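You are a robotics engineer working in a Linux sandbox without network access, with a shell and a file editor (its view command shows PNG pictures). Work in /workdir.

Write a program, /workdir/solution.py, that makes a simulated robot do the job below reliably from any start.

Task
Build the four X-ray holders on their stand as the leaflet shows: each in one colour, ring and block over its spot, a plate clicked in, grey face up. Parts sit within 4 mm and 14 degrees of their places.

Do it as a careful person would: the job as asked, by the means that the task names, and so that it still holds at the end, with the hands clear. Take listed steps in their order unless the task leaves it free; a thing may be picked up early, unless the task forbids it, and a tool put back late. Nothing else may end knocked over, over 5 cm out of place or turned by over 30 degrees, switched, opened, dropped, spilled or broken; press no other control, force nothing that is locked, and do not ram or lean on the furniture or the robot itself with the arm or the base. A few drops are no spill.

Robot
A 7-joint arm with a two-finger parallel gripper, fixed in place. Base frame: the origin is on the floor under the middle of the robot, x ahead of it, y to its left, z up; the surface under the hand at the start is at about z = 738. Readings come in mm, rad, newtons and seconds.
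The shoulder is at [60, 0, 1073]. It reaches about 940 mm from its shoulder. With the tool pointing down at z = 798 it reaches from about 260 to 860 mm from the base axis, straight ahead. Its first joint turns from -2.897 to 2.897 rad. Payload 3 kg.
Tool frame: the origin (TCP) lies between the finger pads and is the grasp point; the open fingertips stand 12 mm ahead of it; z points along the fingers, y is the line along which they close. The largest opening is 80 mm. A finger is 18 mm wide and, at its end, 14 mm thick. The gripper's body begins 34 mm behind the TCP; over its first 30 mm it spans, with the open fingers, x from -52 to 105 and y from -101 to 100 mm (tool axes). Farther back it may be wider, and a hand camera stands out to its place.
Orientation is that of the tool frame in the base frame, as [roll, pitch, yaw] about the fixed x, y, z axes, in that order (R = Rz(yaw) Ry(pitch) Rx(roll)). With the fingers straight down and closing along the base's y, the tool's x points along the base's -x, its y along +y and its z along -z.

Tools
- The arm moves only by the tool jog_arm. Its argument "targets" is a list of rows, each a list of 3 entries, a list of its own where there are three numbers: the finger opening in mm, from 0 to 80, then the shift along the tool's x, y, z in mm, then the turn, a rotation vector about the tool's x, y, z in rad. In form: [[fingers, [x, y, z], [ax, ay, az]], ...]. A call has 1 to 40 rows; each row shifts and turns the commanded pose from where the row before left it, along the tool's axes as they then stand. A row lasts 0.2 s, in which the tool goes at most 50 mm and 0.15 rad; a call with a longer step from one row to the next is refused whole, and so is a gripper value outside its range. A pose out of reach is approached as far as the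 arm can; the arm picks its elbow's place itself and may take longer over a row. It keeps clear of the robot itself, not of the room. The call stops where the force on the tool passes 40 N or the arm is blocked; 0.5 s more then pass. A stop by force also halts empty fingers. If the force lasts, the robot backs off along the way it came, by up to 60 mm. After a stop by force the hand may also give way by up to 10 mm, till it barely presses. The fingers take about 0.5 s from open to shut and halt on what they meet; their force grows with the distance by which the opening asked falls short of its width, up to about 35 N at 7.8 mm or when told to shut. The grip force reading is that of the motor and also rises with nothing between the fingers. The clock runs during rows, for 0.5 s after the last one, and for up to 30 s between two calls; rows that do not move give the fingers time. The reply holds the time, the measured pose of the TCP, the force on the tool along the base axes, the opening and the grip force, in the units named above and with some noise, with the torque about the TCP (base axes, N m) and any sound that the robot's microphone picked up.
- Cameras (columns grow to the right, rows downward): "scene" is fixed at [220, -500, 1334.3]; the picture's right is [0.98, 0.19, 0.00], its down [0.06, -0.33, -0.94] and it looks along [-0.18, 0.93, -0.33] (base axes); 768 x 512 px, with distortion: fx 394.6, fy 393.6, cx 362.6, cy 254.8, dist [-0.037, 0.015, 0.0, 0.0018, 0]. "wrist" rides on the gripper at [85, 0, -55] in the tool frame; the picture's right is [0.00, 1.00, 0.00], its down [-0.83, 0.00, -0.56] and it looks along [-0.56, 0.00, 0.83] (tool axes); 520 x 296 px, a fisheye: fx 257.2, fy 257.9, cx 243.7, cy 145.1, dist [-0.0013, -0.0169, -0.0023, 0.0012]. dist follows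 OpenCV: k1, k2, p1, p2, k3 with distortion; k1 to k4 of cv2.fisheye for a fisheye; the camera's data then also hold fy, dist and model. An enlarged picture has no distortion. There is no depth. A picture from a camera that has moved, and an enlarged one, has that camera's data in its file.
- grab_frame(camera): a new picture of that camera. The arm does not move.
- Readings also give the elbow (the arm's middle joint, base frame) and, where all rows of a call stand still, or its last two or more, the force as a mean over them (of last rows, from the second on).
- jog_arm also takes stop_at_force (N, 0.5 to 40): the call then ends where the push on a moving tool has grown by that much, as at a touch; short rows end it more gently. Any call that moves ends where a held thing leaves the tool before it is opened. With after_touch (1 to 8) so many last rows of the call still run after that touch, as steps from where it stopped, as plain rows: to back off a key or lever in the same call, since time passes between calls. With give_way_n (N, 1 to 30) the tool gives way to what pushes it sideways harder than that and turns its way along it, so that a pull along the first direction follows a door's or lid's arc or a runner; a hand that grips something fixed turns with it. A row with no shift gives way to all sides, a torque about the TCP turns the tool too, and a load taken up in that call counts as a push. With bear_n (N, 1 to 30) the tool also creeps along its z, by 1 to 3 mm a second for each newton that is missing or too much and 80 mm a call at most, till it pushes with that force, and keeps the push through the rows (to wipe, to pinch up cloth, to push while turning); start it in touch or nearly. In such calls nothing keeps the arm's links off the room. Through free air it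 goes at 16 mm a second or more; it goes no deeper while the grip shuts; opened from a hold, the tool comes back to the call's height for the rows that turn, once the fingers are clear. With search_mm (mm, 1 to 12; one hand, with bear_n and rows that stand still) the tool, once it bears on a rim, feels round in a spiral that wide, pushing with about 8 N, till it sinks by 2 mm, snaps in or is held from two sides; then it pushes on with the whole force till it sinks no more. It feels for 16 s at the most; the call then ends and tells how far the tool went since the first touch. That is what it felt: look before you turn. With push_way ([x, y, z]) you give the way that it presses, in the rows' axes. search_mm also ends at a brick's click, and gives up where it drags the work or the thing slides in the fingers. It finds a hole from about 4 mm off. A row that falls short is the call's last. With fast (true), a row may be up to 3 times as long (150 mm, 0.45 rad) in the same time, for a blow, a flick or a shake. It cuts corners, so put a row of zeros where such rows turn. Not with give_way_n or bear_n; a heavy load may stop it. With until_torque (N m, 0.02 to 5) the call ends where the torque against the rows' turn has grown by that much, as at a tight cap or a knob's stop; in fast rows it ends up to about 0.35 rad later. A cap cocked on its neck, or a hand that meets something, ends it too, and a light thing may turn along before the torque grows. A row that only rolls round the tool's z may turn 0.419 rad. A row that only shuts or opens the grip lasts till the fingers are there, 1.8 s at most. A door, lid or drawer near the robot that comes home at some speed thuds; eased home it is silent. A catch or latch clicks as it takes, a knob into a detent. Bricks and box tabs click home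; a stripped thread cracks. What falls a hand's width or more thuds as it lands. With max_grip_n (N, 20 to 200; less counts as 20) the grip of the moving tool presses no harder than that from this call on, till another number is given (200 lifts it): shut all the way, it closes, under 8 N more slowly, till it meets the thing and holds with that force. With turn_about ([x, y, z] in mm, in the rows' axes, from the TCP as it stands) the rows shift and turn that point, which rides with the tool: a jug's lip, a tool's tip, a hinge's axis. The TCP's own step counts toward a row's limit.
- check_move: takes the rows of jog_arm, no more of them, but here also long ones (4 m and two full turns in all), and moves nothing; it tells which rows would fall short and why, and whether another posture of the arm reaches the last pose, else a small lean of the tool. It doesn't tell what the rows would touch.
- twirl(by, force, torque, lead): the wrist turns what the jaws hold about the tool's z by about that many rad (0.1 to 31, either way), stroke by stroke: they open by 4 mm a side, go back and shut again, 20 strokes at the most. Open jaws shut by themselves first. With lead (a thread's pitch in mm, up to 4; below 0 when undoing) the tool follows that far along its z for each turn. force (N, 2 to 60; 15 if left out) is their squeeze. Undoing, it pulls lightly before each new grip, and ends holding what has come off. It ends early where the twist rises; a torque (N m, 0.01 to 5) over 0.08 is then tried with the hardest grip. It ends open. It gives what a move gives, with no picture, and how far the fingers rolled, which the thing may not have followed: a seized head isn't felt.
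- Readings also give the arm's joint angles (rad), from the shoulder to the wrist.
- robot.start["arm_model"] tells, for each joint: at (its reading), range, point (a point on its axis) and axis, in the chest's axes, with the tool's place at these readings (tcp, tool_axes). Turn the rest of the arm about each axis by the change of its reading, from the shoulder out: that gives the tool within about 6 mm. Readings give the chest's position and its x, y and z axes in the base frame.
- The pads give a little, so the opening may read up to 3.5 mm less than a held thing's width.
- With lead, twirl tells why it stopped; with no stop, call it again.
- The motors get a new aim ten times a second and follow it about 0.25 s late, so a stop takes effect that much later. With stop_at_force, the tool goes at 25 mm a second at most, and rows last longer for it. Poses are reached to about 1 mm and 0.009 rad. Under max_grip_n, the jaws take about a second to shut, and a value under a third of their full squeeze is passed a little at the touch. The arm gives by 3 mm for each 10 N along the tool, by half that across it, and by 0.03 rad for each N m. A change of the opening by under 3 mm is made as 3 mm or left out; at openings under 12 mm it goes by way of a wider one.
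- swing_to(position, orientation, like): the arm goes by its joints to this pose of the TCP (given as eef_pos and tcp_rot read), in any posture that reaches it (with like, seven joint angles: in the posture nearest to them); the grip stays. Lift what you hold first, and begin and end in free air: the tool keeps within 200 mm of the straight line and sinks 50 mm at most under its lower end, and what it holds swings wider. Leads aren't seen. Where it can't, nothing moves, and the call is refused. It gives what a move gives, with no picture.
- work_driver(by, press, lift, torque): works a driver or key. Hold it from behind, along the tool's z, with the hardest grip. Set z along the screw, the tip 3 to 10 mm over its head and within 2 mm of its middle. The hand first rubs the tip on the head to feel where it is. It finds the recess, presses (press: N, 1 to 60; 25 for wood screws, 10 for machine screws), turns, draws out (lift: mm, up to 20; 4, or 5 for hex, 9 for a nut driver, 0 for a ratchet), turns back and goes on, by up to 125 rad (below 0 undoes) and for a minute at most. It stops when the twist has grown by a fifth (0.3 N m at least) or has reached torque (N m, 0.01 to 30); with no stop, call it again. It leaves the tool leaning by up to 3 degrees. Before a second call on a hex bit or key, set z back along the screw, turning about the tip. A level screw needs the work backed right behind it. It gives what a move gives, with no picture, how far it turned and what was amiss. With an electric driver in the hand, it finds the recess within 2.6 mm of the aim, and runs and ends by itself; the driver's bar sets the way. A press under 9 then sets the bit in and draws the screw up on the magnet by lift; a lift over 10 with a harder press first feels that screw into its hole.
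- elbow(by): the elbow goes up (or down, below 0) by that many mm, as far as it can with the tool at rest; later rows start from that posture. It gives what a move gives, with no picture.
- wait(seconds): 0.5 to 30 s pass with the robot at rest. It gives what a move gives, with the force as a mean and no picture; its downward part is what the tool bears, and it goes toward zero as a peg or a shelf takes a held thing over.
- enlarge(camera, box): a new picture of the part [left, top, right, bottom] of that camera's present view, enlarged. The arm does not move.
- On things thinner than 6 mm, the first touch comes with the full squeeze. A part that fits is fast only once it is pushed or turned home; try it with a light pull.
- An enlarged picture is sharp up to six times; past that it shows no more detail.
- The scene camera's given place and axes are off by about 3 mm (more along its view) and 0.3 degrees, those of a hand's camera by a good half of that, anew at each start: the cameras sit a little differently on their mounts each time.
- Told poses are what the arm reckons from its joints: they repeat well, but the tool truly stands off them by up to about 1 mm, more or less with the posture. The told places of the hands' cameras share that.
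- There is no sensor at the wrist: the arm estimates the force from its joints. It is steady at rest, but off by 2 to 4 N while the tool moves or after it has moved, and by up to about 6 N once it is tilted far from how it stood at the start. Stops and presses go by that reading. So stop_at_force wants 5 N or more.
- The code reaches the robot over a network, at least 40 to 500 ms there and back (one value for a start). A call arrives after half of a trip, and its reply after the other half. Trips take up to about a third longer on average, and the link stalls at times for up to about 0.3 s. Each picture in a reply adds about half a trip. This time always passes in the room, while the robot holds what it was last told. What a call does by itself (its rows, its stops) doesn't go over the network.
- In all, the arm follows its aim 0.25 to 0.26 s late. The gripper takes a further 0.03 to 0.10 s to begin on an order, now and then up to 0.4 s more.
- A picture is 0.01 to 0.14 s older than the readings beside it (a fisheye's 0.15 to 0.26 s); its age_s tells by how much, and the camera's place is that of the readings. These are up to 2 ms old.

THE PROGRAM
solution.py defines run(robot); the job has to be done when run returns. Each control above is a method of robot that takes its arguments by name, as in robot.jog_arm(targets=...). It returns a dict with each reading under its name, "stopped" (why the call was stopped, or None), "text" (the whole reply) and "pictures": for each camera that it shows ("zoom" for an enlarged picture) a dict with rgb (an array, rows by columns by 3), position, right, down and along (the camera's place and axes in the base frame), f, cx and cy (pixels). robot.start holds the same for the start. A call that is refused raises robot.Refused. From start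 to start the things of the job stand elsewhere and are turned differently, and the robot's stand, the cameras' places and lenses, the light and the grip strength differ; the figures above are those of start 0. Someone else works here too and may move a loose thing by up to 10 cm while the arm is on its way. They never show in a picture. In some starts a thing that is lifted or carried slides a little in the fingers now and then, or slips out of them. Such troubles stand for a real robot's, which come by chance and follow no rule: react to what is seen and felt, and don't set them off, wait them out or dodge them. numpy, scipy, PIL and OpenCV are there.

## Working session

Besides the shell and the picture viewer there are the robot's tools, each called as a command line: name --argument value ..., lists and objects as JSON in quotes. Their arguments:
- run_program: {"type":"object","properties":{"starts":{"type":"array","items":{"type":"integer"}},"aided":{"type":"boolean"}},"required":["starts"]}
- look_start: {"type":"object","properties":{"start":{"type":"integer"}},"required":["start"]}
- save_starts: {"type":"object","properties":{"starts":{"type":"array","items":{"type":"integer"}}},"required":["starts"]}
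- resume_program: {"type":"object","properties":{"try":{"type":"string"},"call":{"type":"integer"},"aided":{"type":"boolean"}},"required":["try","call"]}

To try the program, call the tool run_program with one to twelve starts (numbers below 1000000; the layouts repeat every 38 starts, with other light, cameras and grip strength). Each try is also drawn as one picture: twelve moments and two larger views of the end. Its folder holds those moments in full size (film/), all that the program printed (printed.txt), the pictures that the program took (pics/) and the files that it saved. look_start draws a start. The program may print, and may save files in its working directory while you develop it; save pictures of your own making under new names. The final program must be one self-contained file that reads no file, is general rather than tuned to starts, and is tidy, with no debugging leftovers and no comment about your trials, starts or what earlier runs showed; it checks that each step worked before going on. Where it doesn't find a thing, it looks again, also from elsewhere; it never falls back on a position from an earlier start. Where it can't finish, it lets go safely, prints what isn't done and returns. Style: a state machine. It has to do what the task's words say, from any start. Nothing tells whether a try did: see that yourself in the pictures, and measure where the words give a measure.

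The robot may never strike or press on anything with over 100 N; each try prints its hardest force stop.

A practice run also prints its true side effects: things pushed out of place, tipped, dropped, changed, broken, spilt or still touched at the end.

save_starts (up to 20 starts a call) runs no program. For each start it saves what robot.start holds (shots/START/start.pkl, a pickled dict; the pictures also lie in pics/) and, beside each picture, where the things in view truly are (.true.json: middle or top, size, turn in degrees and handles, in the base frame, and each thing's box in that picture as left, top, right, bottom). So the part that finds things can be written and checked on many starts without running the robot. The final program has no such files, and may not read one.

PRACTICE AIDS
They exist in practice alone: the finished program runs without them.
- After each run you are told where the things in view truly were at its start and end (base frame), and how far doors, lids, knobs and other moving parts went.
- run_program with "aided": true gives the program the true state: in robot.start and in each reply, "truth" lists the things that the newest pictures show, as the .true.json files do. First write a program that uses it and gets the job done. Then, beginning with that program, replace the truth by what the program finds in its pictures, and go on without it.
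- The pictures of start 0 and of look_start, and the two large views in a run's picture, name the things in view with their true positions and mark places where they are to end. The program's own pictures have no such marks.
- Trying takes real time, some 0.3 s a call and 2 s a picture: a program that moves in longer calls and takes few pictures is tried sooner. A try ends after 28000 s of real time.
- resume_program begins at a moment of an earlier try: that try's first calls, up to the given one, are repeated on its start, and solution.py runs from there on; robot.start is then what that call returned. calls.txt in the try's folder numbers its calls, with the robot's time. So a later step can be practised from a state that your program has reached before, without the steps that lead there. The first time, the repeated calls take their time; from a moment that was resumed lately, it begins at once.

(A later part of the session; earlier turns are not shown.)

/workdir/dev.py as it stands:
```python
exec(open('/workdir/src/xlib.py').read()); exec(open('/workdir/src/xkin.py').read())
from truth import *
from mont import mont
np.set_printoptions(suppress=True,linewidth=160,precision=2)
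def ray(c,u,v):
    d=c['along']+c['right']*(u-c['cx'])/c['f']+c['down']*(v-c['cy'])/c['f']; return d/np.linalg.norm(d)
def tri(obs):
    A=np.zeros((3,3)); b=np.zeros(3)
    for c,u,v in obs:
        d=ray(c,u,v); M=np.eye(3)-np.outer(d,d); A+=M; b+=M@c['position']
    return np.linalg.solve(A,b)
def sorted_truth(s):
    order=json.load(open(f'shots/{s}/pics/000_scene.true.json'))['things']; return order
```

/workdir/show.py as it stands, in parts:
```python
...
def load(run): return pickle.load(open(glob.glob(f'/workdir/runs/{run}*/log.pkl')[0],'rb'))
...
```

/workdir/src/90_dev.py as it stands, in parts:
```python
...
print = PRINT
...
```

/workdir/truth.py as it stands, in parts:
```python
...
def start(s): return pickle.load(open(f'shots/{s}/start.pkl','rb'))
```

```bash
cd /workdir && cat src/60_job.py
```

```text
# ---------------------------------------------------------------- the job

State = enum.Enum("State", "FIND_STAND CALIBRATE SURVEY SEARCH CHOOSE LOCATE PLAN SHOVE GRASP LAY_DOWN CARRY ALIGN "
                           "INSERT VERIFY PRESS RECOVER INSPECT PARK DONE")
MOST_TRIES, MOST_SETBACKS = 20, 80
LIGHT_PUSH, FIRM_PUSH = 10, 29
IN_HAND = (1.5, 1.2, 8, 0.015, 0.15, 0.03)
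PROBES = [(0, 0), (0, 0), (0, 1), (0, -1), (1, 0), (-1, 0)]
STAND_VIEWS = [(0, 155, 0, 35, 380), (-78, 85, -75, 55, 220), (78, 85, -75, 55, 220), (78, 85, 0, 12, 220),
               (-78, 85, 0, 12, 220), (-78, 85, 75, 55, 220), (78, 85, 75, 55, 220)]
SURVEY_VIEWS = [(-250, -120, 0), (250, -120, 0), (0, -150, 0)]
SEARCH_VIEWS = [(0, -20, 0), (-150, -200, 0), (200, -200, 0), (0, -20, 70), (0, -20, -70), (330, 40, 0), (420, -200, 0),
                (-400, -150, 0), (-200, 40, 0)]


class Job:
    """The state machine. Each state is a method that returns the next state or raises Setback."""

    def __init__(self, robot):
        self.hand = Hand(robot)
        self.parts, self.grasps = [], []
        self.part = self.pick = self.held = None
        self.setbacks = self.probes = 0

    def run(self):
        state = State.FIND_STAND
        while state is not State.DONE:
            try:
                state = getattr(self, state.name.lower())()
            except Setback as setback:
                print(f"{state.name}, {self.part or 'the stand'}: {setback}")
                self.setbacks += 1
                state = State.DONE if state in (State.RECOVER, State.PARK) else State.RECOVER
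        missing = [str(part) for part in self.parts if not part.done] if self.parts else ["all, as no stand was found"]
        print("Not done: " + "; ".join(missing) if missing else "All four holders are built.")

    # ---- looking

    def room(self, *without):
        return Room(self.hand, [part for part in self.parts if part.pose is not None and part not in without])

    def holder_of(self, part):
        """The part, and what is already mounted of its holder."""
        return [other for other in self.parts if other.colour == part.colour and (other.done or other is part)]

    def mask(self, pictures, *without):
        """Notes what may hide things in the pictures: the fingers, and all known parts but those given."""
        for picture in pictures:
            picture.hiders = picture.fingers + self.room(*without).bodies
        return pictures

    def photo(self, points, *without):
        return self.mask([self.hand.photo(points)], *without)[0]

    def look(self, point, size, swerve, slope, distance, *without):
        """A picture of what lies within size of a point, taken from swerve degrees beside the robot's side."""
        outward, room = self.hand.outward(point), self.room()
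        heading = np.degrees(np.arctan2(outward[1], outward[0])) + swerve
        room.travel(room.viewpoint(point, heading, slope, distance, self.room(*without).bodies), 80)
        return self.photo(point + size * sphere(30), *without)

    def overview(self, x, y, swerve):
        return self.look(np.array([x, y, 30.0]), 200, swerve, 22, 380)

    def missing(self):
        return [part for kind in STEPS for part in self.parts
                if part.kind is kind and part.pose is None and part.tries < MOST_TRIES]

    def find(self, part, pictures, depth, enough):
        """The best fit of a loose part that lies where it can: at most by depth inside other things."""
        room, known = self.room(part), [] if part.pose is None else [fit_loose(pictures, part, part.pose)]
        return best_of((found for found in itertools.chain(known, finds(pictures, part)) if found.share > POSSIBLE and (
            part.is_stored(found.pose) or room.admits(part.kind, found.pose, depth))), enough)

    def measure(self, part, swerve):
        """Finds a loose part at or near its known place, from several sides; tells whether it is there."""
        kind = part.kind
        for _ in range(2):
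            middle, views = part.middle(), [(-25, 28), (25, 28)]
            if kind is ARM:
                views = views + [(0, 0)] if kind.has_fallen(part.pose) else [(-25, 48), (25, 48)]
            pictures = [self.look(middle, kind.solid.radius + 22, swerve + side, slope, 220, part)
                        for side, slope in views]
            found = self.find(part, pictures[::-1], 3, 0.9)
            part.pose = self.room(part).settled(kind, found.pose) if found.share > LIKELY else None
            if part.pose is None or norm(part.middle() - middle) < 25:
                break
        return part.pose is not None

    def take_note(self, pictures, swerve):
        """Finds the missing parts that the pictures show; those that are not plainly in store get a closer look."""
        unsure = []
        for part in self.missing():
            found = self.find(part, self.mask(pictures), 8, 0.8)
            part.pose = found.pose
            if found.pose is not None and (found.share < 0.75 or not part.is_stored(found.pose)):
                unsure.append(part)
        for part in sorted(unsure, key=lambda part: part.middle()[0]):
            self.measure(part, swerve)

    def measure_held(self, *also):
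        """Measures how the part lies in the fingers, where it may have slid; returns the picture if it shows."""
        hand, part = self.hand, self.part
        self.check_hold()
        corners = place(hand.pose @ self.held, part.kind.solid.corners)
        picture = self.photo(np.vstack([corners + 8 * way for way in sphere(12)] + [corners - 20 * Z, *also]), part)
        pads = picture.tool @ shift(z=PAD_MIDDLE)
        plumb = pads @ turn(Y * np.arctan2(pads[2, 0], pads[2, 2]))
        slips = sorted(itertools.product(range(-72, 73, 6), range(0, 25, 6)), key=lambda slip: abs(slip[0]) + slip[1])
        poses = [up(pads @ turn(Y * rad(swing)) @ shift(z=-PAD_MIDDLE) @ self.held, -slide) for swing, slide in slips]
        found = best_of((fit([picture], part.looks(pose), pose, IN_HAND, (5,) + NARROW, plumb) for pose in poses), SURE)
        if found.share < LIKELY:
            return None
        self.held = inv(picture.tool) @ found.pose
        return picture

    def measure_holder(self, part):
        """Looks at the part's holder from two sides and notes which of its parts sit in their seats."""
        socket, *mounted = self.holder_of(part)
        for sides, slope in (((-30, 30), 52), ((55, -55), 40)):
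            point = place(socket.pose, [0, -15, 95])
            pictures = [self.look(point, 75, side, slope, 205, socket, *mounted) for side in sides]
            for other in mounted:
                other.pose = other.seat() if other.base.pose is not None else None
            ringed = any(fit_seated(self.mask(pictures, other), other).share > 0.8
                         for other in mounted if other.kind is RING)
            for other in mounted:
                implied = other.kind is ARM and ringed
                other.done = other.base.done and self.is_seated(other, self.mask(pictures, other), implied)
            if all(other.done for other in mounted):
                break

    @staticmethod
    def is_seated(part, pictures, implied):
        """Measures a part at or over its seat. A seated ring hides its arm, but implies that this is seated too."""
        found = fit_seated(pictures, part)
        if found.share < 0.75 and not implied:
            higher = [up(part.seat(), height) for height in np.arange(0, part.kind.lead + 5, 7)]
            found = max([found] + [fit_loose(pictures, part, pose) for pose in higher], key=merit)
        part.pose = found.pose if found.share > LIKELY or implied else None
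        return part.pose is not None and part.is_home()

    def is_holding(self):
        return self.hand.width > 0.6

    def check_hold(self):
        if not (self.is_holding() and -3 < self.hand.width - self.pick.grasp.width < 2):
            raise Setback("it does not lie in the fingers as it should")

    def let_go(self, way, gap=10):
        """Opens the fingers by that gap and draws them off by that shift."""
        hand = self.hand
        if self.held is not None:
            self.part.pose, self.held = hand.pose @ self.held, None
        hand.grip(min(hand.width + gap, 80))
        hand.move(shift(*way) @ hand.aim, 100)

    # ---- the states

    def find_stand(self):
        hand, self.parts = self.hand, []
        hand.work_in(np.eye(4))
        picture = hand.photo()
        coloured = np.argwhere(sum(picture.likeness(colour) for colour in ("teal", "purple", "green")) > 0.6)
        toward = hand.pose[:3, 3]
        if len(coloured) > 50:
            toward = np.median(picture.at_height(coloured[:, ::-1], SURFACE_Z), 0)
        for heading in np.arctan2(toward[1], toward[0]) + rad([0, -25, 25, -50, 50, -75, 75]):
            pose = turn(Z * heading) @ shift(520, 0, SURFACE_Z + 310) @ POINTING_DOWN
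            hand.swing(pose, hand.reaches(pose)[0][0])
            guess = guess_stand(hand.photo(), SURFACE_Z + 25)
            if guess:
                hand.work_in(guess[0])
                self.parts = [part for x, colour in zip(SOCKETS_X, guess[1]) for part in holder(colour, shift(x))]
                return State.CALIBRATE
        return State.DONE

    def calibrate(self):
        """Measures both ends of the stand from three sides, and with it the camera's true place on the hand."""
        hand, sockets = self.hand, [part for part in self.parts if part.kind is STATION]
        looks = [(shape, socket.colour) for shape, socket in zip(STATIONS, sockets)]

        def pictures(views):
            return [self.look(np.array([x, -28, 30.0]), *view, *sockets) for x, *view in views]

        def adopt(found):
            if found.share < POSSIBLE:
                raise Setback("it is not where it seemed to be")
            hand.work_in(hand.frame @ found.pose)

        adopt(fit(pictures(STAND_VIEWS[:1]), looks, np.eye(4), (20, 20, 20, 0.001, 0.001, 0.1), WIDEST, np.eye(4)))
        stand, mount = fit_mount(pictures(STAND_VIEWS), looks)
        adopt(stand)
        hand.mount = mount
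        return State.SURVEY

    def survey(self):
        """Notes where all loose parts lie, so that the hand keeps clear of them. Any of them may have moved."""
        pictures = [self.overview(*view) for view in SURVEY_VIEWS]
        for part in self.parts:
            if not part.done and part.pose is not None:
                found = fit_again(self.mask(pictures, part), part, part.pose)
                part.pose = None if found.share < LIKELY and found.length > 40 else part.pose
        self.take_note(pictures, 0)
        return State.SEARCH if self.missing() else State.CHOOSE

    def search(self):
        """Looks from other places for the parts that are still missing."""
        for x, y, swerve in SEARCH_VIEWS:
            swerve += (0, 20, -20)[self.setbacks % 3]
            self.take_note([self.overview(x, y, swerve + side) for side in (-25, 25)], swerve)
            if not self.missing():
                return State.CHOOSE
        for self.part in self.missing():
            self.part.tries += 7
        raise Setback("it is nowhere to be seen")

    def choose(self):
        """The next part in the leaflet's order. A lost one comes first; one that gave trouble waits its turn."""
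        def rank(part):
            return (-1, 0) if part.pose is None else (part.tries // 6, part.middle()[1])

        for kind in STEPS:
            ready = [part for before, part in zip(self.parts, self.parts[1:]) if part.kind is kind and before.done
                     and not part.done and self.holder_of(part)[-1] is part and part.tries < MOST_TRIES]
            if ready:
                self.part = min(ready, key=rank)
                self.part.tries += 1
                return State.LOCATE
        return State.INSPECT

    def locate(self):
        part = self.part
        if part.pose is None or not self.measure(part, (0, 0, 45, -45)[part.tries % 4]):
            return State.SURVEY
        return State.VERIFY if part.is_in_line() and (part.is_home() or part.presses < 2) else State.PLAN

    def plan(self):
        """Chooses a grip that can mount the part, or else one that can lay it down better.

        A part that lies too far out for a square grip is taken askew: it turns square as the fingers shut.
        """
        part, kind, room = self.part, self.part.kind, self.room(self.part)
        if part.misses >= 3:
            return State.SHOVE
        self.grasps = self.room(*self.holder_of(part)).mounting(part, [grasp for grasp in kind.grasps if grasp.final])

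        def to_lay_down(margin, skew):
            picks = room.picks(kind, part.pose, [grasp for grasp, _ in tumbles(kind)], margin, skew)
            return (pick for pick in itertools.islice(picks, 16)
                    if room.lay_down_pose(kind, pick.grasp, self.grasps) is not None)

        def choices():
            for margin in (1.2, 0.3):
                picks = room.picks(kind, part.pose, self.grasps, margin)
                yield from sorted(itertools.islice(picks, 12), key=lambda pick: pick.cost)
                yield from to_lay_down(margin, SQUARE)
            if norm(part.middle() - self.hand.shoulder()) > FAR_OUT:
                for skew in SKEWS:
                    yield from to_lay_down(1.2, skew)

        self.pick = next(choices(), None)
        return State.GRASP if self.pick else State.SHOVE

    def shove(self):
        """Pushes a part that can't be gripped where it lies gently into the open."""
        hand, part = self.hand, self.part
        part.misses = 0
        part.shoved_from.append(place(part.pose, part.kind.weight_at))
        stroke = self.room(part).shove(part.kind, part.pose, part.shoved_from)
        if not stroke:
            part.tries += 2
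            raise Setback("there is no room to grip it or to push it free")
        way_in, first, last, way_out = stroke
        self.room().travel(shift(*way_in) @ first, 0)
        hand.approach(first)
        hand.move(up(last, hand.aim[2, 3] - first[2, 3]), 20, rest=1, stop_at_force=7)
        hand.go(shift(*way_out) @ between(hand.aim, first, 0.1), 60)
        return State.CHOOSE

    def grasp(self):
        hand, part, pick = self.hand, self.part, self.pick
        part.misses += 1
        tool = pick.grasp.tool @ pick.skew
        self.room().travel(shift(*pick.way_in) @ pick.pose @ tool, pick.opening)
        picture = self.photo(part.middle() + (part.kind.solid.radius + 5) * sphere(30), part)
        found = fit_again([picture], part, pick.pose)
        if found.share < LIKELY or apart(found.pose, pick.pose, tool[:3, 3])[0] > 4:
            raise Setback("it has moved")
        hand.approach(found.pose @ tool)
        hand.grip(0, max_grip_n=20 if part.kind is PLATE else 200)
        self.check_hold()
        self.held, part.misses, part.presses = pick.skew @ inv(hand.pose) @ found.pose, 0, 0
        hand.go(shift(*pick.way_out) @ hand.aim, 50)
        return State.CARRY if pick.grasp.final else State.LAY_DOWN

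    def lay_down(self):
        part, room = self.part, self.room(self.part)
        self.measure_held()
        pose = room.lay_down_pose(part.kind, self.pick.grasp._replace(tool=inv(self.held)), self.grasps)
        if pose is None:
            raise Setback("there is no room to lay it down")
        room.travel(up(pose @ inv(self.held), 25), 0, place(self.held, part.kind.coarse))
        self.check_hold()
        if self.hand.sink(20, 6, 25):
            self.hand.sink(4.5, 6, 6)
        self.let_go(-STANDOFF * self.hand.aim[:3, 2])
        if self.pick.grasp.final and part.kind is not ARM:
            self.measure_holder(part.base)
        return State.CHOOSE

    def carry(self):
        part = self.part
        self.check_hold()
        over = up(part.seat() @ inv(self.held), part.kind.lead + 22)
        self.room(part).travel(over, 0, place(self.held, part.kind.coarse))
        self.probes = 0
        return State.ALIGN

    def align(self):
        """Brings the part right over its seat, by the way in which it is seen to lie in the fingers."""
        hand, part, kind = self.hand, self.part, self.part.kind
        for _ in range(5):
            picture = self.measure_held(place(up(part.seat(), kind.lead - 15), kind.solid.corners * 1.3))
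            grasp = self.pick.grasp._replace(tool=inv(self.held))
            if picture is None or not self.room(*self.holder_of(part)).mounting(part, [grasp]):
                break
            part.pose = hand.pose @ self.held
            base = fit_again(self.mask([picture], part.base), part.base, part.base.pose)
            if base.share < 0.2 and base.length > 30:
                break
            part.base.pose = base.pose if base.share > SURE else part.base.pose
            over = shift(*np.multiply(PROBES[self.probes], kind.funnel), kind.lead + 8) @ part.seat() @ inv(self.held)
            length, degrees = apart(hand.pose, over)
            if length < 3 and degrees < 1.5:
                hand.creep(up(over, -6), self.held[:3, 3])
                return State.INSERT
            hand.go(over, 60, rest=2)
        return State.LAY_DOWN

    def insert(self):
        """Lowers the part into its seat; where it catches, it is aligned anew and tried a little aside."""
        hand, part, kind = self.hand, self.part, self.part.kind
        start, end = hand.aim, up(part.seat() @ inv(self.held), kind.release)[2, 3]
        idle, hand.clicked = hand.push, False

        def is_home():
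            return hand.clicked or hand.pose[2, 3] < end - 2 if kind is PLATE else hand.pose[2, 3] < end + 2

        hand.sink(hand.pose[2, 3] - end + 1.5, 7, 20)
        entered = kind is PLATE or hand.pose[2, 3] < start[2, 3] - 6
        if is_home() or hand.bear_down(idle + (FIRM_PUSH if entered else LIGHT_PUSH), is_home):
            part.latched |= hand.clicked
            self.let_go(30 * Z, 4 if kind is PLATE else 10)
            return State.VERIFY
        hand.go(up(start, 8), 50)
        self.probes += 1
        return State.ALIGN if self.probes < len(PROBES) else State.LAY_DOWN

    def verify(self):
        part = self.part
        self.measure_holder(part)
        part.done &= part.latched
        if not part.done and part.base.done and part.pose is not None and part.is_in_line() and part.presses < 2:
            return State.PRESS
        return State.CHOOSE

    def press(self):
        """Presses a part that stands proud of its seat home with the fingertips."""
        hand, part = self.hand, self.part
        tool, opening = part.kind.push
        part.presses += 1
        end = part.seat() @ tool
        height = part.pose[2, 3] - part.seat()[2, 3] + 8
        self.room().travel(up(end, part.kind.lead + 20), opening)
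        idle, hand.clicked = hand.push, False
        hand.sink(part.kind.lead + 20 - height, 7, 25)
        hand.sink(height, 7, 15)
        hand.bear_down(idle + FIRM_PUSH + 2.5 * part.presses,
                       lambda: hand.clicked or part.kind is not PLATE and hand.pose[2, 3] < end[2, 3] + 1)
        hand.go(up(end, part.kind.lead + 20), 100)
        part.latched |= hand.clicked or part.presses > 1
        return State.VERIFY

    def recover(self):
        """Frees the hand after a setback. A part that it still holds is laid down, not dropped."""
        hand, part, going_on = self.hand, self.part, self.setbacks < MOST_SETBACKS
        if self.held is not None and not self.is_holding():
            part.pose = self.held = None
        elif self.held is not None and going_on and part.tries < MOST_TRIES + 2:
            part.tries += 1
            hand.move(up(hand.aim, 30), 100)
            self.pick = self.pick._replace(grasp=self.pick.grasp._replace(width=hand.width))
            return State.LAY_DOWN
        elif self.held is not None:
            hand.sink(hand.pose[2, 3] - BENCH_Z, 6, 25)
        self.let_go(-30 * hand.aim[:3, 2])
        if not going_on:
            return State.PARK
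        return State.FIND_STAND if hand.mount is MOUNT else State.CHOOSE

    def inspect(self):
        """A last look at each holder, as later work may have disturbed it."""
        done = [part for part in self.parts if part.done]
        for self.part in done:
            if self.part.kind is ARM:
                self.measure_holder(self.part)
        return State.PARK if all(part.done for part in done) else State.CHOOSE

    def park(self):
        self.hand.move(up(self.hand.aim, max(0, 280 - self.hand.aim[2, 3])))
        return State.DONE


def run(robot):
    Job(robot).run()
```

```bash
cd /workdir && cat src/90_dev.py build.py show.py; grep -l "leant\|forearm\|hardest press" runs/*/detail.txt runs/*/calls.txt runs/*/printed.txt 2>/dev/null
```

```text
# ================= development logging =================
import pickle, time, traceback
np.set_printoptions(suppress=True, linewidth=200, precision=2)
LOG = []
import builtins, io
DETAIL = io.StringIO()
def dprint(*a): builtins.print(*a, file=DETAIL)
def PRINT(*a): dprint('!!', *a); builtins.print(*a)
print = PRINT
OPT = dict(verbose=1, stop=None, resume=None)
def fmt(T): return '%s r%s' % (T[:3, 3].round(2), np.degrees(rotvec(T)).round(1))
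class Spy:
    def __init__(s, robot): s.r = robot; s.start = robot.start; s.Refused = robot.Refused; s.n = OPT.get('call', 0); s.last = robot.start; s.truth = robot.start.get('truth')
    def __getattr__(s, name):
        def f(**kw):
            s.n += 1
            r = getattr(s.r, name)(**kw)
            if r.get('truth'): s.truth = r['truth']
            if name in ('grab_frame', 'enlarge'): s.data = list(r['pictures'].values())[0]
            else: s.last = r
            return r
        return f
_photo = Hand.photo
def photo(self, points=None):
    p = _photo(self, points); d = dict(self.robot.data); d['rgb'] = cv2.imencode('.png', np.ascontiguousarray(d['rgb']))[1]
    p.entry = dict(data=d, frame=self.frame, mount=self.mount, white=self.white, width=self.width, n=self.robot.n, fits=[], snap=snap(JOB), state=JOB.now, part=str(JOB.part))
    LOG.append(p.entry); p.index = len(LOG) - 1
    return p
Hand.photo = photo
_call = Hand.call
RNG = np.random.default_rng(0)
def call(self, control, **kw):
    p = OPT.get('chaos', {}).get(JOB.part.kind.name, 0) if JOB.held is not None and self.width > 0.6 and JOB.part.tries < 5 and JOB.now in ('GRASP', 'CARRY', 'ALIGN') else 0
    if control != 'wait' and RNG.random() < p * (1 if control == 'swing_to' else 0.04 if JOB.now == 'ALIGN' else 0.3):
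        if control == 'swing_to':
            q = self.joints + (np.array(kw['like']) - self.joints) * RNG.uniform(.1, 1); T = forward(q[None])[0][0]
            _call(self, control, position=T[:3, 3].tolist(), like=q.tolist(), orientation=Rotation.from_matrix(T[:3, :3]).as_euler('xyz').tolist())
        else: _call(self, control, **dict(kw, targets=kw['targets'][:RNG.integers(1, len(kw['targets']) + 1)]))
        z = [0, 0, 0]; _call(self, 'jog_arm', targets=[[min(80, self.width + 14), z, z]] * 3 + [[0, z, z]] * 2)
        self.aim, self.steady = self.pose, False
        PRINT('  CHAOS #%d drops %s at %s, w %.1f' % (self.robot.n, JOB.part, self.pose[:3, 3].round(), self.width)); return False
    ok = _call(self, control, **kw); r = self.robot.last
    extra = [l for l in r['text'].split('\n') if l.split(':')[0] not in BASEKEYS and not l.startswith('stopped')]
    if OPT['verbose'] > 1 or not ok or extra or (OPT['verbose'] and JOB.now in ('INSERT', 'PRESS')):
        dprint('    #%d %s t%.1f at %s F%s w%.1f %s %s' % (self.robot.n, control, r['clock'], self.pose[:3, 3].round(1), (np.array(r['force']) @ self.frame[:3, :3]).round(1), r['width'], r['stopped'] or '', extra or ''))
    return ok
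Hand.call = call
BASEKEYS = ['stops so far', 'clock', 'eef_pos', 'tcp_rot', 'force', 'moment', 'width', 'finger_force', 'joint angles', 'elbow', 'chest position', 'chest axes', 'mean force', "joints allow a turn about the tool's z of"]
_fit = fit
def fit(pictures, looks, *a, **k):
    f = _fit(pictures, looks, *a, **k)
    name = next((k.name for k in STEPS + (STATION,) if looks[0][0] in [s for s, _ in k.looks + k.fallen.looks]), 'stand')
    for p in pictures:
        if hasattr(p, 'entry'): p.entry['fits'].append((name, looks[0][1], f.pose, f.share, f.length))
    FITS.append((name, looks[0][1], [getattr(p, 'index', -1) for p in pictures], f))
    return f
FITS = []
def snap(j):
    return dict(parts=[(p.kind.name, p.colour, None if p.pose is None else p.pose.tolist(), bool(p.done), p.tries) for p in j.parts],
                frame=j.hand.frame.tolist(), mount=j.hand.mount.tolist(), aim=j.hand.aim.tolist(), opening=j.hand.opening,
                part=j.parts.index(j.part) if j.part in j.parts else None, held=None if j.held is None else j.held.tolist(),
                width=j.pick.grasp.width if j.pick else 0)
def restore(j, s):
    j.hand.work_in(np.array(s['frame'])); j.hand.mount = np.array(s['mount']); j.hand.aim = np.array(s['aim']); j.hand.opening = s['opening']
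    j.parts = [p for k, c, T, d, t in s['parts'] if k == 'socket' for p in holder(c, np.array(T))]
    for p, (k, c, T, d, t) in zip(j.parts, s['parts']): p.pose, p.done, p.tries = None if T is None else np.array(T), d, t
    j.part = None if s['part'] is None else j.parts[s['part']]
    j.held = None if s['held'] is None else np.array(s['held'])
    for p in j.parts: p.latched |= p.done
    if j.part and j.part.base.done: j.grasps = j.room(*j.holder_of(j.part)).mounting(j.part, [g for g in j.part.kind.grasps if g.final])
    j.pick = Pick(0, Grasp(np.eye(4) if j.held is None else inv(j.held), s['width'], 0, True), None, SQUARE, 0, 0, 0)
SNAPS = []
class Stop(Exception): pass
def wrap(name):
    inner = getattr(Job, name.lower())
    def outer(self):
        self.now = name; t = time.process_time(); n = self.hand.robot.n; FITS.clear(); SNAPS.append((n, name, snap(self)))
        if OPT['stop'] and OPT['stop'](self, name): raise Stop
        try: return inner(self)
        finally:
            if name != 'CHOOSE':
                dprint('%s %s calls %d-%d t%.0f cpu %.1f' % (name, self.part or '', n, self.hand.robot.n, self.hand.robot.last.get('clock', 0), time.process_time() - t))
            groups = {}
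            for k, c, idx, f in FITS: groups.setdefault((k, c, tuple(idx)), []).append(f)
            for (k, c, idx), fs in groups.items():
                f = max(fs, key=merit); dprint('    fit %s %s pics %s x%d share %.2f n%d %s' % (c, k, list(idx), len(fs), f.share, f.length, fmt(f.pose)))
            if name == 'PLAN' and self.pick:
                g = self.pick.grasp; dprint('    pick cost %.1f opening %.0f tilt %.0f pad %s dir %s tumble %s skew %s' % (self.pick.cost, self.pick.opening, tilt(self.pick.pose @ g.tool), place(g.tool, 3 * Z).round(1), g.tool[:3, 2].round(2), not g.final, np.degrees(rotvec(self.pick.skew)).round()))
            if name == 'ALIGN' and self.held is not None: dprint('    held vs grasp', fmt(self.pick.grasp.tool @ self.held), 'seat', fmt(self.part.seat()), 'now', fmt(self.hand.pose @ self.held))
            if name in ('VERIFY', 'LOCATE', 'SEARCH', 'SURVEY', 'ALIGN') and self.hand.robot.truth and self.part:
                for t in self.hand.robot.truth:
                    c = place(inv(self.hand.frame), t['centre']); p = self.part; T = self.hand.pose @ self.held if self.held is not None else p.pose
                    if t['name'].endswith(p.kind.name) and (t['name'].startswith(p.colour) or p.kind is PLATE and (T is None or norm(c - T[:3, 3]) < 30)):
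                        dprint('    TRUTH', c.round(1), 'tilt', t['tilt'], 'mine', None if T is None else place(T, p.kind.solid.middle).round(1))
    setattr(Job, name.lower(), outer)
for _s in State:
    if hasattr(Job, _s.name.lower()): wrap(_s.name)
def run(robot):
    global JOB, RNG
    RNG = np.random.default_rng(OPT.get('seed', 0) + int(abs(robot.start['eef_pos'][0]) * 10))
    LOG.clear(); SNAPS.clear()
    JOB = Job(Spy(robot)); JOB.now = ''
    try:
        if OPT['resume']:
            name, s = OPT['resume']; restore(JOB, s); JOB.hand.photo()
            if OPT.get('script'): OPT['script'](JOB)
            else:
                JOB.find_stand = lambda: State[name]; JOB.run()
        else: JOB.run()
    except Stop: PRINT('STOPPED by dev')
    except Exception: PRINT(traceback.format_exc())
    finally:
        dprint('frame', twist(JOB.hand.frame).round(4).tolist(), 'mount', twist(inv(MOUNT) @ JOB.hand.mount).round(4).tolist())
        open('detail.txt', 'w').write(DETAIL.getvalue()); DETAIL.seek(0); DETAIL.truncate()
        pickle.dump(dict(log=LOG, snaps=SNAPS), open('log.pkl', 'wb'))
"""build.py [final] [stop=EXPR] [resume=RUN:CALL] [v=N] [script=FILE]"""
import sys,glob,pickle
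a=dict((x.split('=',1)+[''])[:2] for x in sys.argv[1:])
s=''.join(open(f).read().rstrip('\n')+('\n\n' if f.endswith('00_head.py') else '\n\n\n') for f in sorted(glob.glob('/workdir/src/[0-7][0-9]_*.py'))).rstrip()+'\n'
if 'final' not in a:
    s+=open('/workdir/src/90_dev.py').read()
    if 'stop' in a: s+="OPT['stop']=lambda j,name: %s\n"%a['stop']
    if 'chaos' in a: s+="OPT['chaos']=dict(%s); OPT['seed']=%s\n"%(a['chaos'],a.get('seed',0))
    if 'v' in a: s+="OPT['verbose']=%s\n"%a['v']
    if 'resume' in a:
        run,n=a['resume'].split(':'); S=pickle.load(open(glob.glob(f'/workdir/runs/{run}*/log.pkl')[0],'rb'))['snaps']
        n,name,snap=[x for x in S if x[0]==int(n)][0]; print('resume',n,name)
        s+="OPT['resume']=%r; OPT['call']=%d\n"%((name,snap),n)
    if 'script' in a: s+=open(a['script']).read()+"\nOPT['script']=globals().get('script')\n"
open('/workdir/solution.py','w').write(s); compile(s,'s','exec'); print(s.count('\n'),'lines')
"""show.py RUN idx,idx,... [cols] [scale] [raw]"""
import sys
from dev2 import *
def load(run): return pickle.load(open(glob.glob(f'/workdir/runs/{run}*/log.pkl')[0],'rb'))
KINDS={k.name:k for k in STEPS+(STATION,)}
def parts_of(s):
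    parts=[p for k,c,T,d,t in s['parts'] if k=='socket' for p in holder(c,np.array(T))]
    for p,(k,c,T,d,t) in zip(parts,s['parts']): p.pose,p.done,p.tries=None if T is None else np.array(T),d,t
    return parts
def pic_of(e,without=None):
    d=dict(e['data']); d['rgb']=cv2.imdecode(d['rgb'],1)
    p=Picture(d,inv(e['frame']),e['mount'],e['white'])
    p.hiders=[(FINGER,p.tool@turn(Z*a)@shift(y=e['width']/2-0.7)) for a in (0,np.pi)]
    p.raw=d['rgb']
    if without is not None: p.hiders+=[(FIXTURES,np.eye(4))]+[(q.kind.solid,q.pose) for q in parts_of(e['snap']) if q.pose is not None and (q.colour+' '+q.kind.name) not in without]
    return p
def show(L,idx,cols=3,scale=1,raw=False,out='tmp/a.png'):
    ims=[]
    for i in idx:
        e=L[i]; p=pic_of(e); best={}
        for k,c,T,sh,n in e['fits']:
            if k in KINDS and ((k,c) not in best or merit(Fit(T,sh,n))>merit(best[k,c])): best[k,c]=Fit(T,sh,n)
        p.rgb=p.raw
        im=draw(p,[] if raw else [(s,f.pose) for (k,c),f in best.items() for s,_ in KINDS[k].looks if f.share>0.2])
        cv2.putText(im,'%d #%d %s'%(i,e['n'],e['state']),(4,16),0,0.55,(0,0,255),2)
        ims.append(im)
    mont(ims,out,cols,scale)
if __name__=='__main__':
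    a=sys.argv; idx=[j for x in a[2].split(',') for j in (range(int(x.split('-')[0]),int(x.split('-')[1])+1) if '-' in x else [int(x)])]
    show(load(a[1])['log'],idx,int(a[3]) if len(a)>3 else 3,float(a[4]) if len(a)>4 else 1,len(a)>5)
class FakeRobot:
    Refused=RuntimeError
    def __init__(s): s.start=start(0)
def job_at(run,n,name=None):
    S=[x for x in load(run)['snaps'] if x[0]==n and name in (None,x[1])][0][2]
    j=Job(FakeRobot()); j.hand.work_in(np.array(S['frame'])); j.hand.mount=np.array(S['mount']); j.hand.aim=j.hand.pose=np.array(S['aim'])
    j.parts=parts_of(S); j.part=None if S['part'] is None else j.parts[S['part']]; j.held=None if S['held'] is None else np.array(S['held'])
    return j
def fmt(T): return '%s r%s' % (T[:3, 3].round(2), np.degrees(rotvec(T)).round(1))
def frame_of(s):
    c,yaw=matframe(truth(s)); m=np.mean(ARM_CUPS+PLATE_RESTS,0)
    return shift(*c)@turn(Z*yaw)@shift(*-m)
runs/040_start22/detail.txt
```

```bash
cd /workdir && grep -n "leant\|forearm\|hardest press" runs/040_start22/detail.txt | cut -c1-420 | head -40; ls runs | tail -30; ls runs/040_start22; sed -n 540,560p runs/040_start22/calls.txt | cut -c1-300
```

```text
349:    #545 jog_arm t912.4 at [320.7  35.   60.7] F[ 0.1  0.3 -0.3] w34.5  ['the forearm leant on something, up to 13 N']
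350:    #547 jog_arm t914.5 at [329.4  41.4  64. ] F[ 2.1 -0.4  0.3] w34.5 stopped in row 5: the arm was blocked (forearm on something outside); the commanded pose is now the measured one ['the forearm leant on something, up to 46 N', 'hardest press of base, trunk or arm so far: 45 N']
354:    #548 jog_arm t916.0 at [329.   40.8  63.7] F[ 1.4  0.1 -0.8] w44.4  ['the forearm leant on something, up to 14 N', 'hardest press of base, trunk or arm so far: 45 N']
355:    #549 jog_arm t917.3 at [315.2  34.9  87.4] F[ 1.7 -1.6 -1.9] w44.4  ['the forearm leant on something, up to 11 N', 'hardest press of base, trunk or arm so far: 45 N']
357:    #550 jog_arm t918.5 at [315.7  34.9 116.9] F[1.7 1.7 0.2] w44.4  ['hardest press of base, trunk or arm so far: 45 N']
358:    #551 swing_to t921.2 at [316.1  -6.3 123.9] F[ 1.9  1.6 -2.4] w44.4  ['hardest press of base, trunk or arm so far: 45 N']
359:    #552 jog_arm t923.0 at [316.   -6.3 122.8] F[ 1.6  1.3 -1.5] w80.1  ['hardest press of base, trunk or arm so far: 45 N']
360:    #554 swing_to t925.2 at [342.   -0.  123.5] F[ 1.5 -0.8 -0.1] w80.1  ['hardest press of base, trunk or arm so far: 45 N']
361:    #555 jog_arm t926.8 at [342.4  -0.4 123.2] F[ 1.8 -0.5 -0.5] w80.1  ['hardest press of base, trunk or arm so far: 45 N']
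367:    #557 swing_to t930.4 at [320.5  35.1  89.8] F[ 2.4 -2.8  0.5] w80.1  ['hardest press of base, trunk or arm so far: 45 N']
368:    #558 jog_arm t931.7 at [320.7  34.1  62.6] F[ 0.4 -1.7 -0.8] w34.2 stopped in row 3: the arm was blocked (forearm on something outside); the commanded pose is now the measured one ['the forearm leant on something, up to 21 N', 'hardest press of base, trunk or arm so far: 45 N']
371:    #559 jog_arm t933.3 at [320.8  34.   61.7] F[ 0.9 -1.4 -0.6] w44.4  ['the forearm leant on something, up to 5 N', 'hardest press of base, trunk or arm so far: 45 N']
372:    #560 jog_arm t934.7 at [307.6  28.5  89.1] F[ 0.2  1.5 -1. ] w44.4  ['hardest press of base, trunk or arm so far: 45 N']
374:    #561 jog_arm t935.9 at [307.9  29.3 119.8] F[ 1.3  1.  -0. ] w44.4  ['hardest press of base, trunk or arm so far: 45 N']
375:    #562 swing_to t940.4 at [238.5  19.8 161.6] F[ 4.1 -0.9 -3.9] w44.4  ['hardest press of base, trunk or arm so far: 45 N']
376:    #563 jog_arm t942.2 at [238.6  19.8 161.5] F[ 4.1 -0.9 -3.9] w80.1  ['hardest press of base, trunk or arm so far: 45 N']
377:    #565 swing_to t944.5 at [283.4   7.3 123.2] F[ 1.1  0.8 -2.1] w80.1  ['hardest press of base, trunk or arm so far: 45 N']
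378:    #566 jog_arm t946.1 at [283.2   7.3 123.1] F[ 1.1  0.8 -2. ] w80.1  ['hardest press of base, trunk or arm so far: 45 N']
384:    #568 swing_to t951.6 at [320.2  34.8  89.6] F[ 2.2 -0.3 -0.8] w80.1  ['hardest press of base, trunk or arm so far: 45 N']
385:    #569 jog_arm t953.2 at [320.3  34.4  61.3] F[ 2.2 -1.1 -2.1] w39.9  ['hardest press of base, trunk or arm so far: 45 N']
386:    #571 jog_arm t955.4 at [331.7  40.9  62. ] F[ 3.3 -1.  -0.5] w39.9 stopped in row 6: the arm was blocked (forearm on something outside); the commanded pose is now the measured one ['the forearm leant on something, up to 53 N', 'hardest press of base, trunk or arm so far: 53 N']
390:    #572 jog_arm t957.1 at [331.6  40.6  61.9] F[ 3.5 -1.1 -0.6] w50.1  ['the forearm leant on something, up to 10 N', 'hardest press of base, trunk or arm so far: 53 N']
391:    #573 jog_arm t958.3 at [318.4  34.7  85.3] F[ 2.7 -0.7 -2.4] w50.1  ['the forearm leant on something, up to 7 N', 'hardest press of base, trunk or arm so far: 53 N']
393:    #574 swing_to t962.1 at [278.8  10.2 123.3] F[ 2.7 -0.  -1.6] w50.1  ['hardest press of base, trunk or arm so far: 53 N']
394:    #575 jog_arm t963.9 at [279.   10.  122.8] F[ 2.3  0.3 -1.8] w80.1  ['hardest press of base, trunk or arm so far: 53 N']
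395:    #577 swing_to t966.7 at [320.1  -6.8 123.8] F[ 2.1  0.4 -1.6] w80.1  ['hardest press of base, trunk or arm so far: 53 N']
396:    #578 jog_arm t968.3 at [320.   -6.8 123.6] F[ 1.9  0.5 -1.6] w80.1  ['hardest press of base, trunk or arm so far: 53 N']
402:    #580 swing_to t974.8 at [335.3  73.4  65.3] F[-0.6 -0.5 -1.7] w80.1  ['hardest press of base, trunk or arm so far: 53 N']
403:    #581 jog_arm t976.8 at [334.9  73.6  65.4] F[-0.6 -0.4 -1.6] w0.0  ['hardest press of base, trunk or arm so far: 53 N']
404:    #582 jog_arm t978.9 at [334.7  74.3  35.2] F[ 0.6 -0.2  1.1] w0.0  ['hardest press of base, trunk or arm so far: 53 N']
405:    #583 jog_arm t980.7 at [334.5  73.9  30.8] F[-0.1 -0.9  1. ] w0.0  ['hardest press of base, trunk or arm so far: 53 N']
406:    #584 jog_arm t984.2 at [335.6  26.6  31.6] F[ 2.6 -0.6 -0.9] w0.0 stopped in row 14: the force on the tool changed by as much as was asked; the commanded pose now lies on the row's line, as far along as the tool got ['hardest press of base, trunk or arm so far: 53 N']
407:    #585 jog_arm t985.6 at [334.1  31.9  65.2] F[-0.6 -1.3 -0.6] w0.0  ['hardest press of base, trunk or arm so far: 53 N']
409:    #586 swing_to t989.1 at [279.8  10.6 123.3] F[ 0.5  0.4 -3.8] w0.0  ['hardest press of base, trunk or arm so far: 53 N']
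410:    #587 jog_arm t991.3 at [279.6  10.7 122.8] F[ 0.8  0.2 -4. ] w80.1  ['hardest press of base, trunk or arm so far: 53 N']
411:    #589 swing_to t994.1 at [320.6  -7.1 123.1] F[ 2.1  0.4 -1.8] w80.1  ['hardest press of base, trunk or arm so far: 53 N']
412:    #590 jog_arm t995.7 at [320.3  -7.1 123. ] F[ 2.1  0.4 -1.9] w80.1  ['hardest press of base, trunk or arm so far: 53 N']
413:    #592 swing_to t999.6 at [281.1 -31.2 123.7] F[ 1.7 -1.3 -3.3] w80.1  ['hardest press of base, trunk or arm so far: 53 N']
414:    #593 jog_arm t1001.2 at [281.2 -31.4 123.4] F[ 1.6 -1.5 -3.4] w80.1  ['hardest press of base, trunk or arm so far: 53 N']
415:    #595 swing_to t1004.2 at [321.6 -48.8 122.9] F[ 0.8  0.1 -2.2] w80.1  ['hardest press of base, trunk or arm so far: 53 N']
028_start16
028_start17
028_start18
028_start19
029_start52
029_start54
029_start57
030_start47
030_start52
032_start78
032_start79
032_start86
032_start87
032_start88
032_start91
032_start94
032_start95
033_start20
033_start21
033_start22
033_start23
033_start24
035_start21
036_start21
037_start21
038_start21
039_start21
040_start21
040_start22
040_start23
calls.txt
detail.txt
film
film.png
log.pkl
pics
printed.txt
solution.py
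540 901.6 s enlarge
541 904.1 s swing_to
542 906.5 s jog_arm
543 906.8 s enlarge
544 910.8 s swing_to
545 912.4 s jog_arm
546 912.6 s enlarge
547 914.5 s jog_arm
548 916.0 s jog_arm
549 917.3 s jog_arm
550 918.5 s jog_arm
551 921.2 s swing_to
552 923.0 s jog_arm
553 923.3 s enlarge
554 925.2 s swing_to
555 926.8 s jog_arm
556 927.1 s enlarge
557 930.4 s swing_to
558 931.7 s jog_arm
559 933.3 s jog_arm
560 934.7 s jog_arm
```

```bash
cd /workdir && cat src/xkin.py | head -80; ./py - <<'E' 2>&1 | tail -40
import pickle
s=pickle.load(open('/workdir/shots/0/start.pkl','rb'))
print(s.keys()); print(s['arm_model']); print(s['text'])
E
```

```text
LINKS=np.array([[60,0,1073],[0,0,0],[0,0,316],[82.5,0,0],[-82.5,0,384],[0,0,0],[-88,0,207.]])
QMIN=np.array([-2.86234,-1.72788,-2.86234,0.10472,-2.86234,-0.57596,-3.64774]); QMAX=np.array([2.86234,1.72788,2.86234,3.03687,2.86234,3.12414,2.07694])
def fk(q):
    p=np.zeros(3); R=np.eye(3); P=np.zeros((7,3)); A=np.zeros((7,3))
    for i in range(7):
        p=p+R@LINKS[i]; c,s=np.cos(q[i]),np.sin(q[i]); P[i]=p
        if i%2: A[i]=R[:,1]; R=R@np.array([[c,0,s],[0,1,0],[-s,0,c]])
        else: A[i]=R[:,2]; R=R@np.array([[c,-s,0],[s,c,0],[0,0,1]])
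    J=np.vstack([np.cross(A,p-P).T/1000,A.T])
    return p,R,J,P
def ik(p,R,q,free=(0,1,3,4,5,6),it=60):
    q=np.array(q,float); free=list(free)
    for _ in range(it):
        a,B,J,_=fk(q); e=np.r_[(p-a)/1000,lg(R@B.T)]
        if np.abs(e).max()<1e-4: return q
        J=J[:,free]; dq=J.T@np.linalg.solve(J@J.T+1e-4*np.eye(6),e); q[free]+=dq*min(1,0.3/np.abs(dq).max())
    return None
def ik0(p,R):
    w=p-207*R[:,2]; a=np.arctan2(w[1],w[0]-60); y=np.arctan2(-R[0,1]-R[1,0],R[1,1]-R[0,0])
    q=ik(p,R,[a,0.4,0,1.6,0,1.14,(a-y+0.785+np.pi)%(2*np.pi)-np.pi-0.785])
    if q is not None: q[6]=(q[6]+0.785+np.pi)%(2*np.pi)-np.pi-0.785
    return q
dict_keys(['stopped', 'text', 'clock', 'eef_pos', 'tcp_rot', 'force', 'moment', 'width', 'finger_force', 'joint angles', 'elbow', 'chest position', 'chest axes', 'pictures', 'arm_model'])
{'at': [1.31929, -0.01798, 0.00436, 2.167, 0.00052, 0.9917, 1.32296], 'range': [[-2.86234, 2.86234], [-1.72788, 1.72788], [-2.86234, 2.86234], [0.10472, 3.03687], [-2.86234, 2.86234], [-0.57596, 3.12414], [-3.64774, 2.07694]], 'point': [[60.0, 0.0, 0.0], [60.0, 0.0, 0.0], [58.6, -5.5, 315.9], [78.8, 74.5, 317.4], [168.5, 430.0, 176.7], [168.5, 430.0, 176.7], [190.0, 515.4, 69.8]], 'axis': [[0.0, 0.0, 1.0], [-0.9685, 0.2489, 0.0], [-0.0045, -0.0174, 0.9998], [-0.9696, 0.2447, -0.0001], [0.205, 0.812, -0.5465], [-0.9695, 0.245, 0.0004], [-0.0002, 0.001, -1.0]], 'slides': [False, False, False, False, False, False, False], 'tcp': [190.0, 515.5, -30.2], 'tool_axes': [[-1.0, -0.0003, 0.0002], [-0.0003, 1.0, 0.001], [-0.0002, 0.001, -1.0]]}
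clock: 0.0
eef_pos: [190.1, 515.6, 1042.8]
tcp_rot: [3.14, 0.0, 3.142]
force: [0.0, 0.0, 0.0]
moment: [0.0, 0.0, 0.0]
width: 80.0
finger_force: 0.0
joint angles: [1.319, -0.017, 0.003, 2.168, 0.0, 0.991, 1.323]
elbow: [78.9, 74.1, 1390.0]
chest position: [0.1, 0.2, 1073.1]
chest axes: [[1.0, 0.0, 0.0], [0.0, 1.0, 0.0], [0.0, 0.0, 1.0]]
```

```bash
cd /workdir && ls runs/040_start22/film; cat dev2.py | head -60; sed -n 340,350p runs/040_start22/detail.txt | cut -c1-250; grep -n "leant" runs/040_start22/detail.txt | cut -c1-130 | tail -12
```

```text
00_0s.png
01_44s.png
02_98s.png
03_165s.png
04_257s.png
05_395s.png
06_544s.png
07_744s.png
08_923s.png
09_1144s.png
10_1336s.png
11_1629s.png
import dev, pickle, json, time
from dev import matframe, sorted_truth, start, truth, mont
import glob
for f in sorted(glob.glob('/workdir/src/[0-7][0-9]_*.py')): exec(compile(open(f).read(),f,'exec'))
def draw(pic,items,flip=True,edges=None):
    im=np.clip(pic.rgb[:,:,::-1],0,255).astype(np.uint8).copy()
    for shape,pose in items:
        p,_=shape.outline(place(inv(pose),pic.eye)); w=place(pose,p)
        for u in pic.pixels(w[~hidden(pic.hiders,pic.eye,w)]): 
            if np.abs(u).max()<5000: cv2.circle(im,tuple((u*16).astype(int)),16,(0,255,255),-1,cv2.LINE_AA,4)
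    for e in edges or []:
        for u,f in zip(e.uv,e.found):
            if f: cv2.circle(im,tuple((u*16).astype(int)),12,(0,0,255),-1,cv2.LINE_AA,4)
    return im[::-1,::-1].copy() if flip else im
def bundle(P,free,bodies,reaches=(4,3,2,1.5,1,.7,.5,.4),mount=lambda P:nudge([P[k] for k in ('mx','my','mz','ma','mb','mc')]),prior={}):
    """bodies: (shapefn,posefn,colour,pics)"""
    from scipy.optimize import least_squares
    for reach in reaches:
        E=[]
        for sf,pf,col,pics in bodies:
            sh=Shape(sf(P),1.0); tree=cKDTree(sh.points); es=[]
            for pic in pics:
                pic.set_mount(MOUNT@mount(P)); e=Edges(pic,sh,col,pf(P),reach); e.idx=tree.query(e.points)[1]; es.append(e)
            E.append((sh,es))
        def res(x,split=False):
            Q=dict(P); Q.update(zip(free,x)); out=[]; M=MOUNT@mount(Q)
            for (sf,pf,col,pics),(sh,es) in zip(bodies,E):
                a,b=np.vstack(sf(Q))[sh.ends.T]; pts=a+(b-a)*sh.shares; T=pf(Q)
                for e in es:
                    e.points=pts[e.idx]; e.picture.set_mount(M); out.append((e.errors(T)+(e.normals@[Q.get('du',0),Q.get('dv',0)]+Q.get('fat',0))/e.scale)[e.found>0])
            if split: return out
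            return np.concatenate(out+[[(Q[k]-m)/s*0.1 for k,(m,s) in prior.items()]])
        r=least_squares(res,[P[k] for k in free],loss='cauchy',f_scale=reach/4,x_scale='jac',max_nfev=8); P.update(zip(free,r.x))
    print([(len(o),round(float(np.median(np.abs(o))),2)) for o in res(r.x,True) if len(o)])
    print({k:round(float(P[k]),4 if abs(P[k])<0.1 else 2) for k in free})
    return P
    fit teal ring pics [122, 123] x2 share 0.97 n415 [-116.86   -0.07   66.53] r[2.7 0.4 0.4]
    fit teal arm pics [122, 123] x1 share 0.93 n106 [-117.1    -0.24   13.97] r[0.1 0.2 0. ]
    fit teal block pics [122, 123] x1 share 0.99 n403 [-116.75   -0.71  116.57] r[2.3 0.5 0.1]
    TRUTH [-116.7  -28.9  133.9] tilt 2 mine [-116.5  -28.7  134.4]
LOCATE the orange holder's block calls 537-543 t906 cpu 0.3
    fit orange block pics [125, 124] x1 share 0.97 n512 [350.24  43.09  -8.78] r[ 14.6 -16.  -93.6]
    TRUTH [318.1  45.7  -0.2] tilt 20 mine [318.3  45.7   0.8]
PLAN the orange holder's block calls 543-543 t906 cpu 1.1
    pick cost 41.4 opening 35 tilt 25 pad [ 0.   0.4 27. ] dir [ 0.    0.1  -0.99] tumble True skew [12.  0.  0.]
    #545 jog_arm t912.4 at [320.7  35.   60.7] F[ 0.1  0.3 -0.3] w34.5  ['the forearm leant on something, up to 13 N']
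    #547 jog_arm t914.5 at [329.4  41.4  64. ] F[ 2.1 -0.4  0.3] w34.5 stopped in row 5: the arm was blocked (forearm on something outside); the commanded pose is now the measured one ['the forearm leant on something, up to 46 N', 'hardest press of b
386:    #571 jog_arm t955.4 at [331.7  40.9  62. ] F[ 3.3 -1.  -0.5] w39.9 stopped in row 6: the arm was blocked (forearm on somet
390:    #572 jog_arm t957.1 at [331.6  40.6  61.9] F[ 3.5 -1.1 -0.6] w50.1  ['the forearm leant on something, up to 10 N', 'hardes
391:    #573 jog_arm t958.3 at [318.4  34.7  85.3] F[ 2.7 -0.7 -2.4] w50.1  ['the forearm leant on something, up to 7 N', 'hardest
426:    #601 jog_arm t1015.4 at [339.2   6.2  45. ] F[ 0.3 -1.5 -1.8] w35.7 stopped in row 9: the arm was blocked (forearm on some
430:    #602 jog_arm t1016.8 at [339.9   6.   45. ] F[ 1.4 -1.  -2.3] w45.6  ['the forearm leant on something, up to 10 N', 'harde
431:    #603 jog_arm t1018.0 at [327.1   6.2  70. ] F[ 0.1 -0.8 -1.5] w45.6  ['the forearm leant on something, up to 9 N', 'hardes
444:    #613 jog_arm t1038.3 at [338.7   5.8  47.3] F[ 1.6 -0.7 -1.8] w36.3 stopped in row 8: the arm was blocked (forearm on some
448:    #614 jog_arm t1039.9 at [338.6   6.   47.2] F[ 1.6 -0.4 -1.6] w46.5  ['the forearm leant on something, up to 8 N', 'hardes
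449:    #615 jog_arm t1041.0 at [325.4   5.9  71.2] F[ 4.   0.6 -1.8] w46.5  ['the forearm leant on something, up to 6 N', 'hardes
462:    #625 jog_arm t1056.9 at [340.7   6.6  44.2] F[ 2.7 -0.3 -1.2] w36.3 stopped in row 9: the arm was blocked (forearm on some
466:    #626 jog_arm t1058.3 at [339.9   6.1  44.3] F[ 1.6  0.6 -1.9] w46.2  ['the forearm leant on something, up to 11 N', 'harde
467:    #627 jog_arm t1059.5 at [326.9   5.6  69.1] F[ 2.  -1.4 -3.7] w46.2  ['the forearm leant on something, up to 7 N', 'hardes
```

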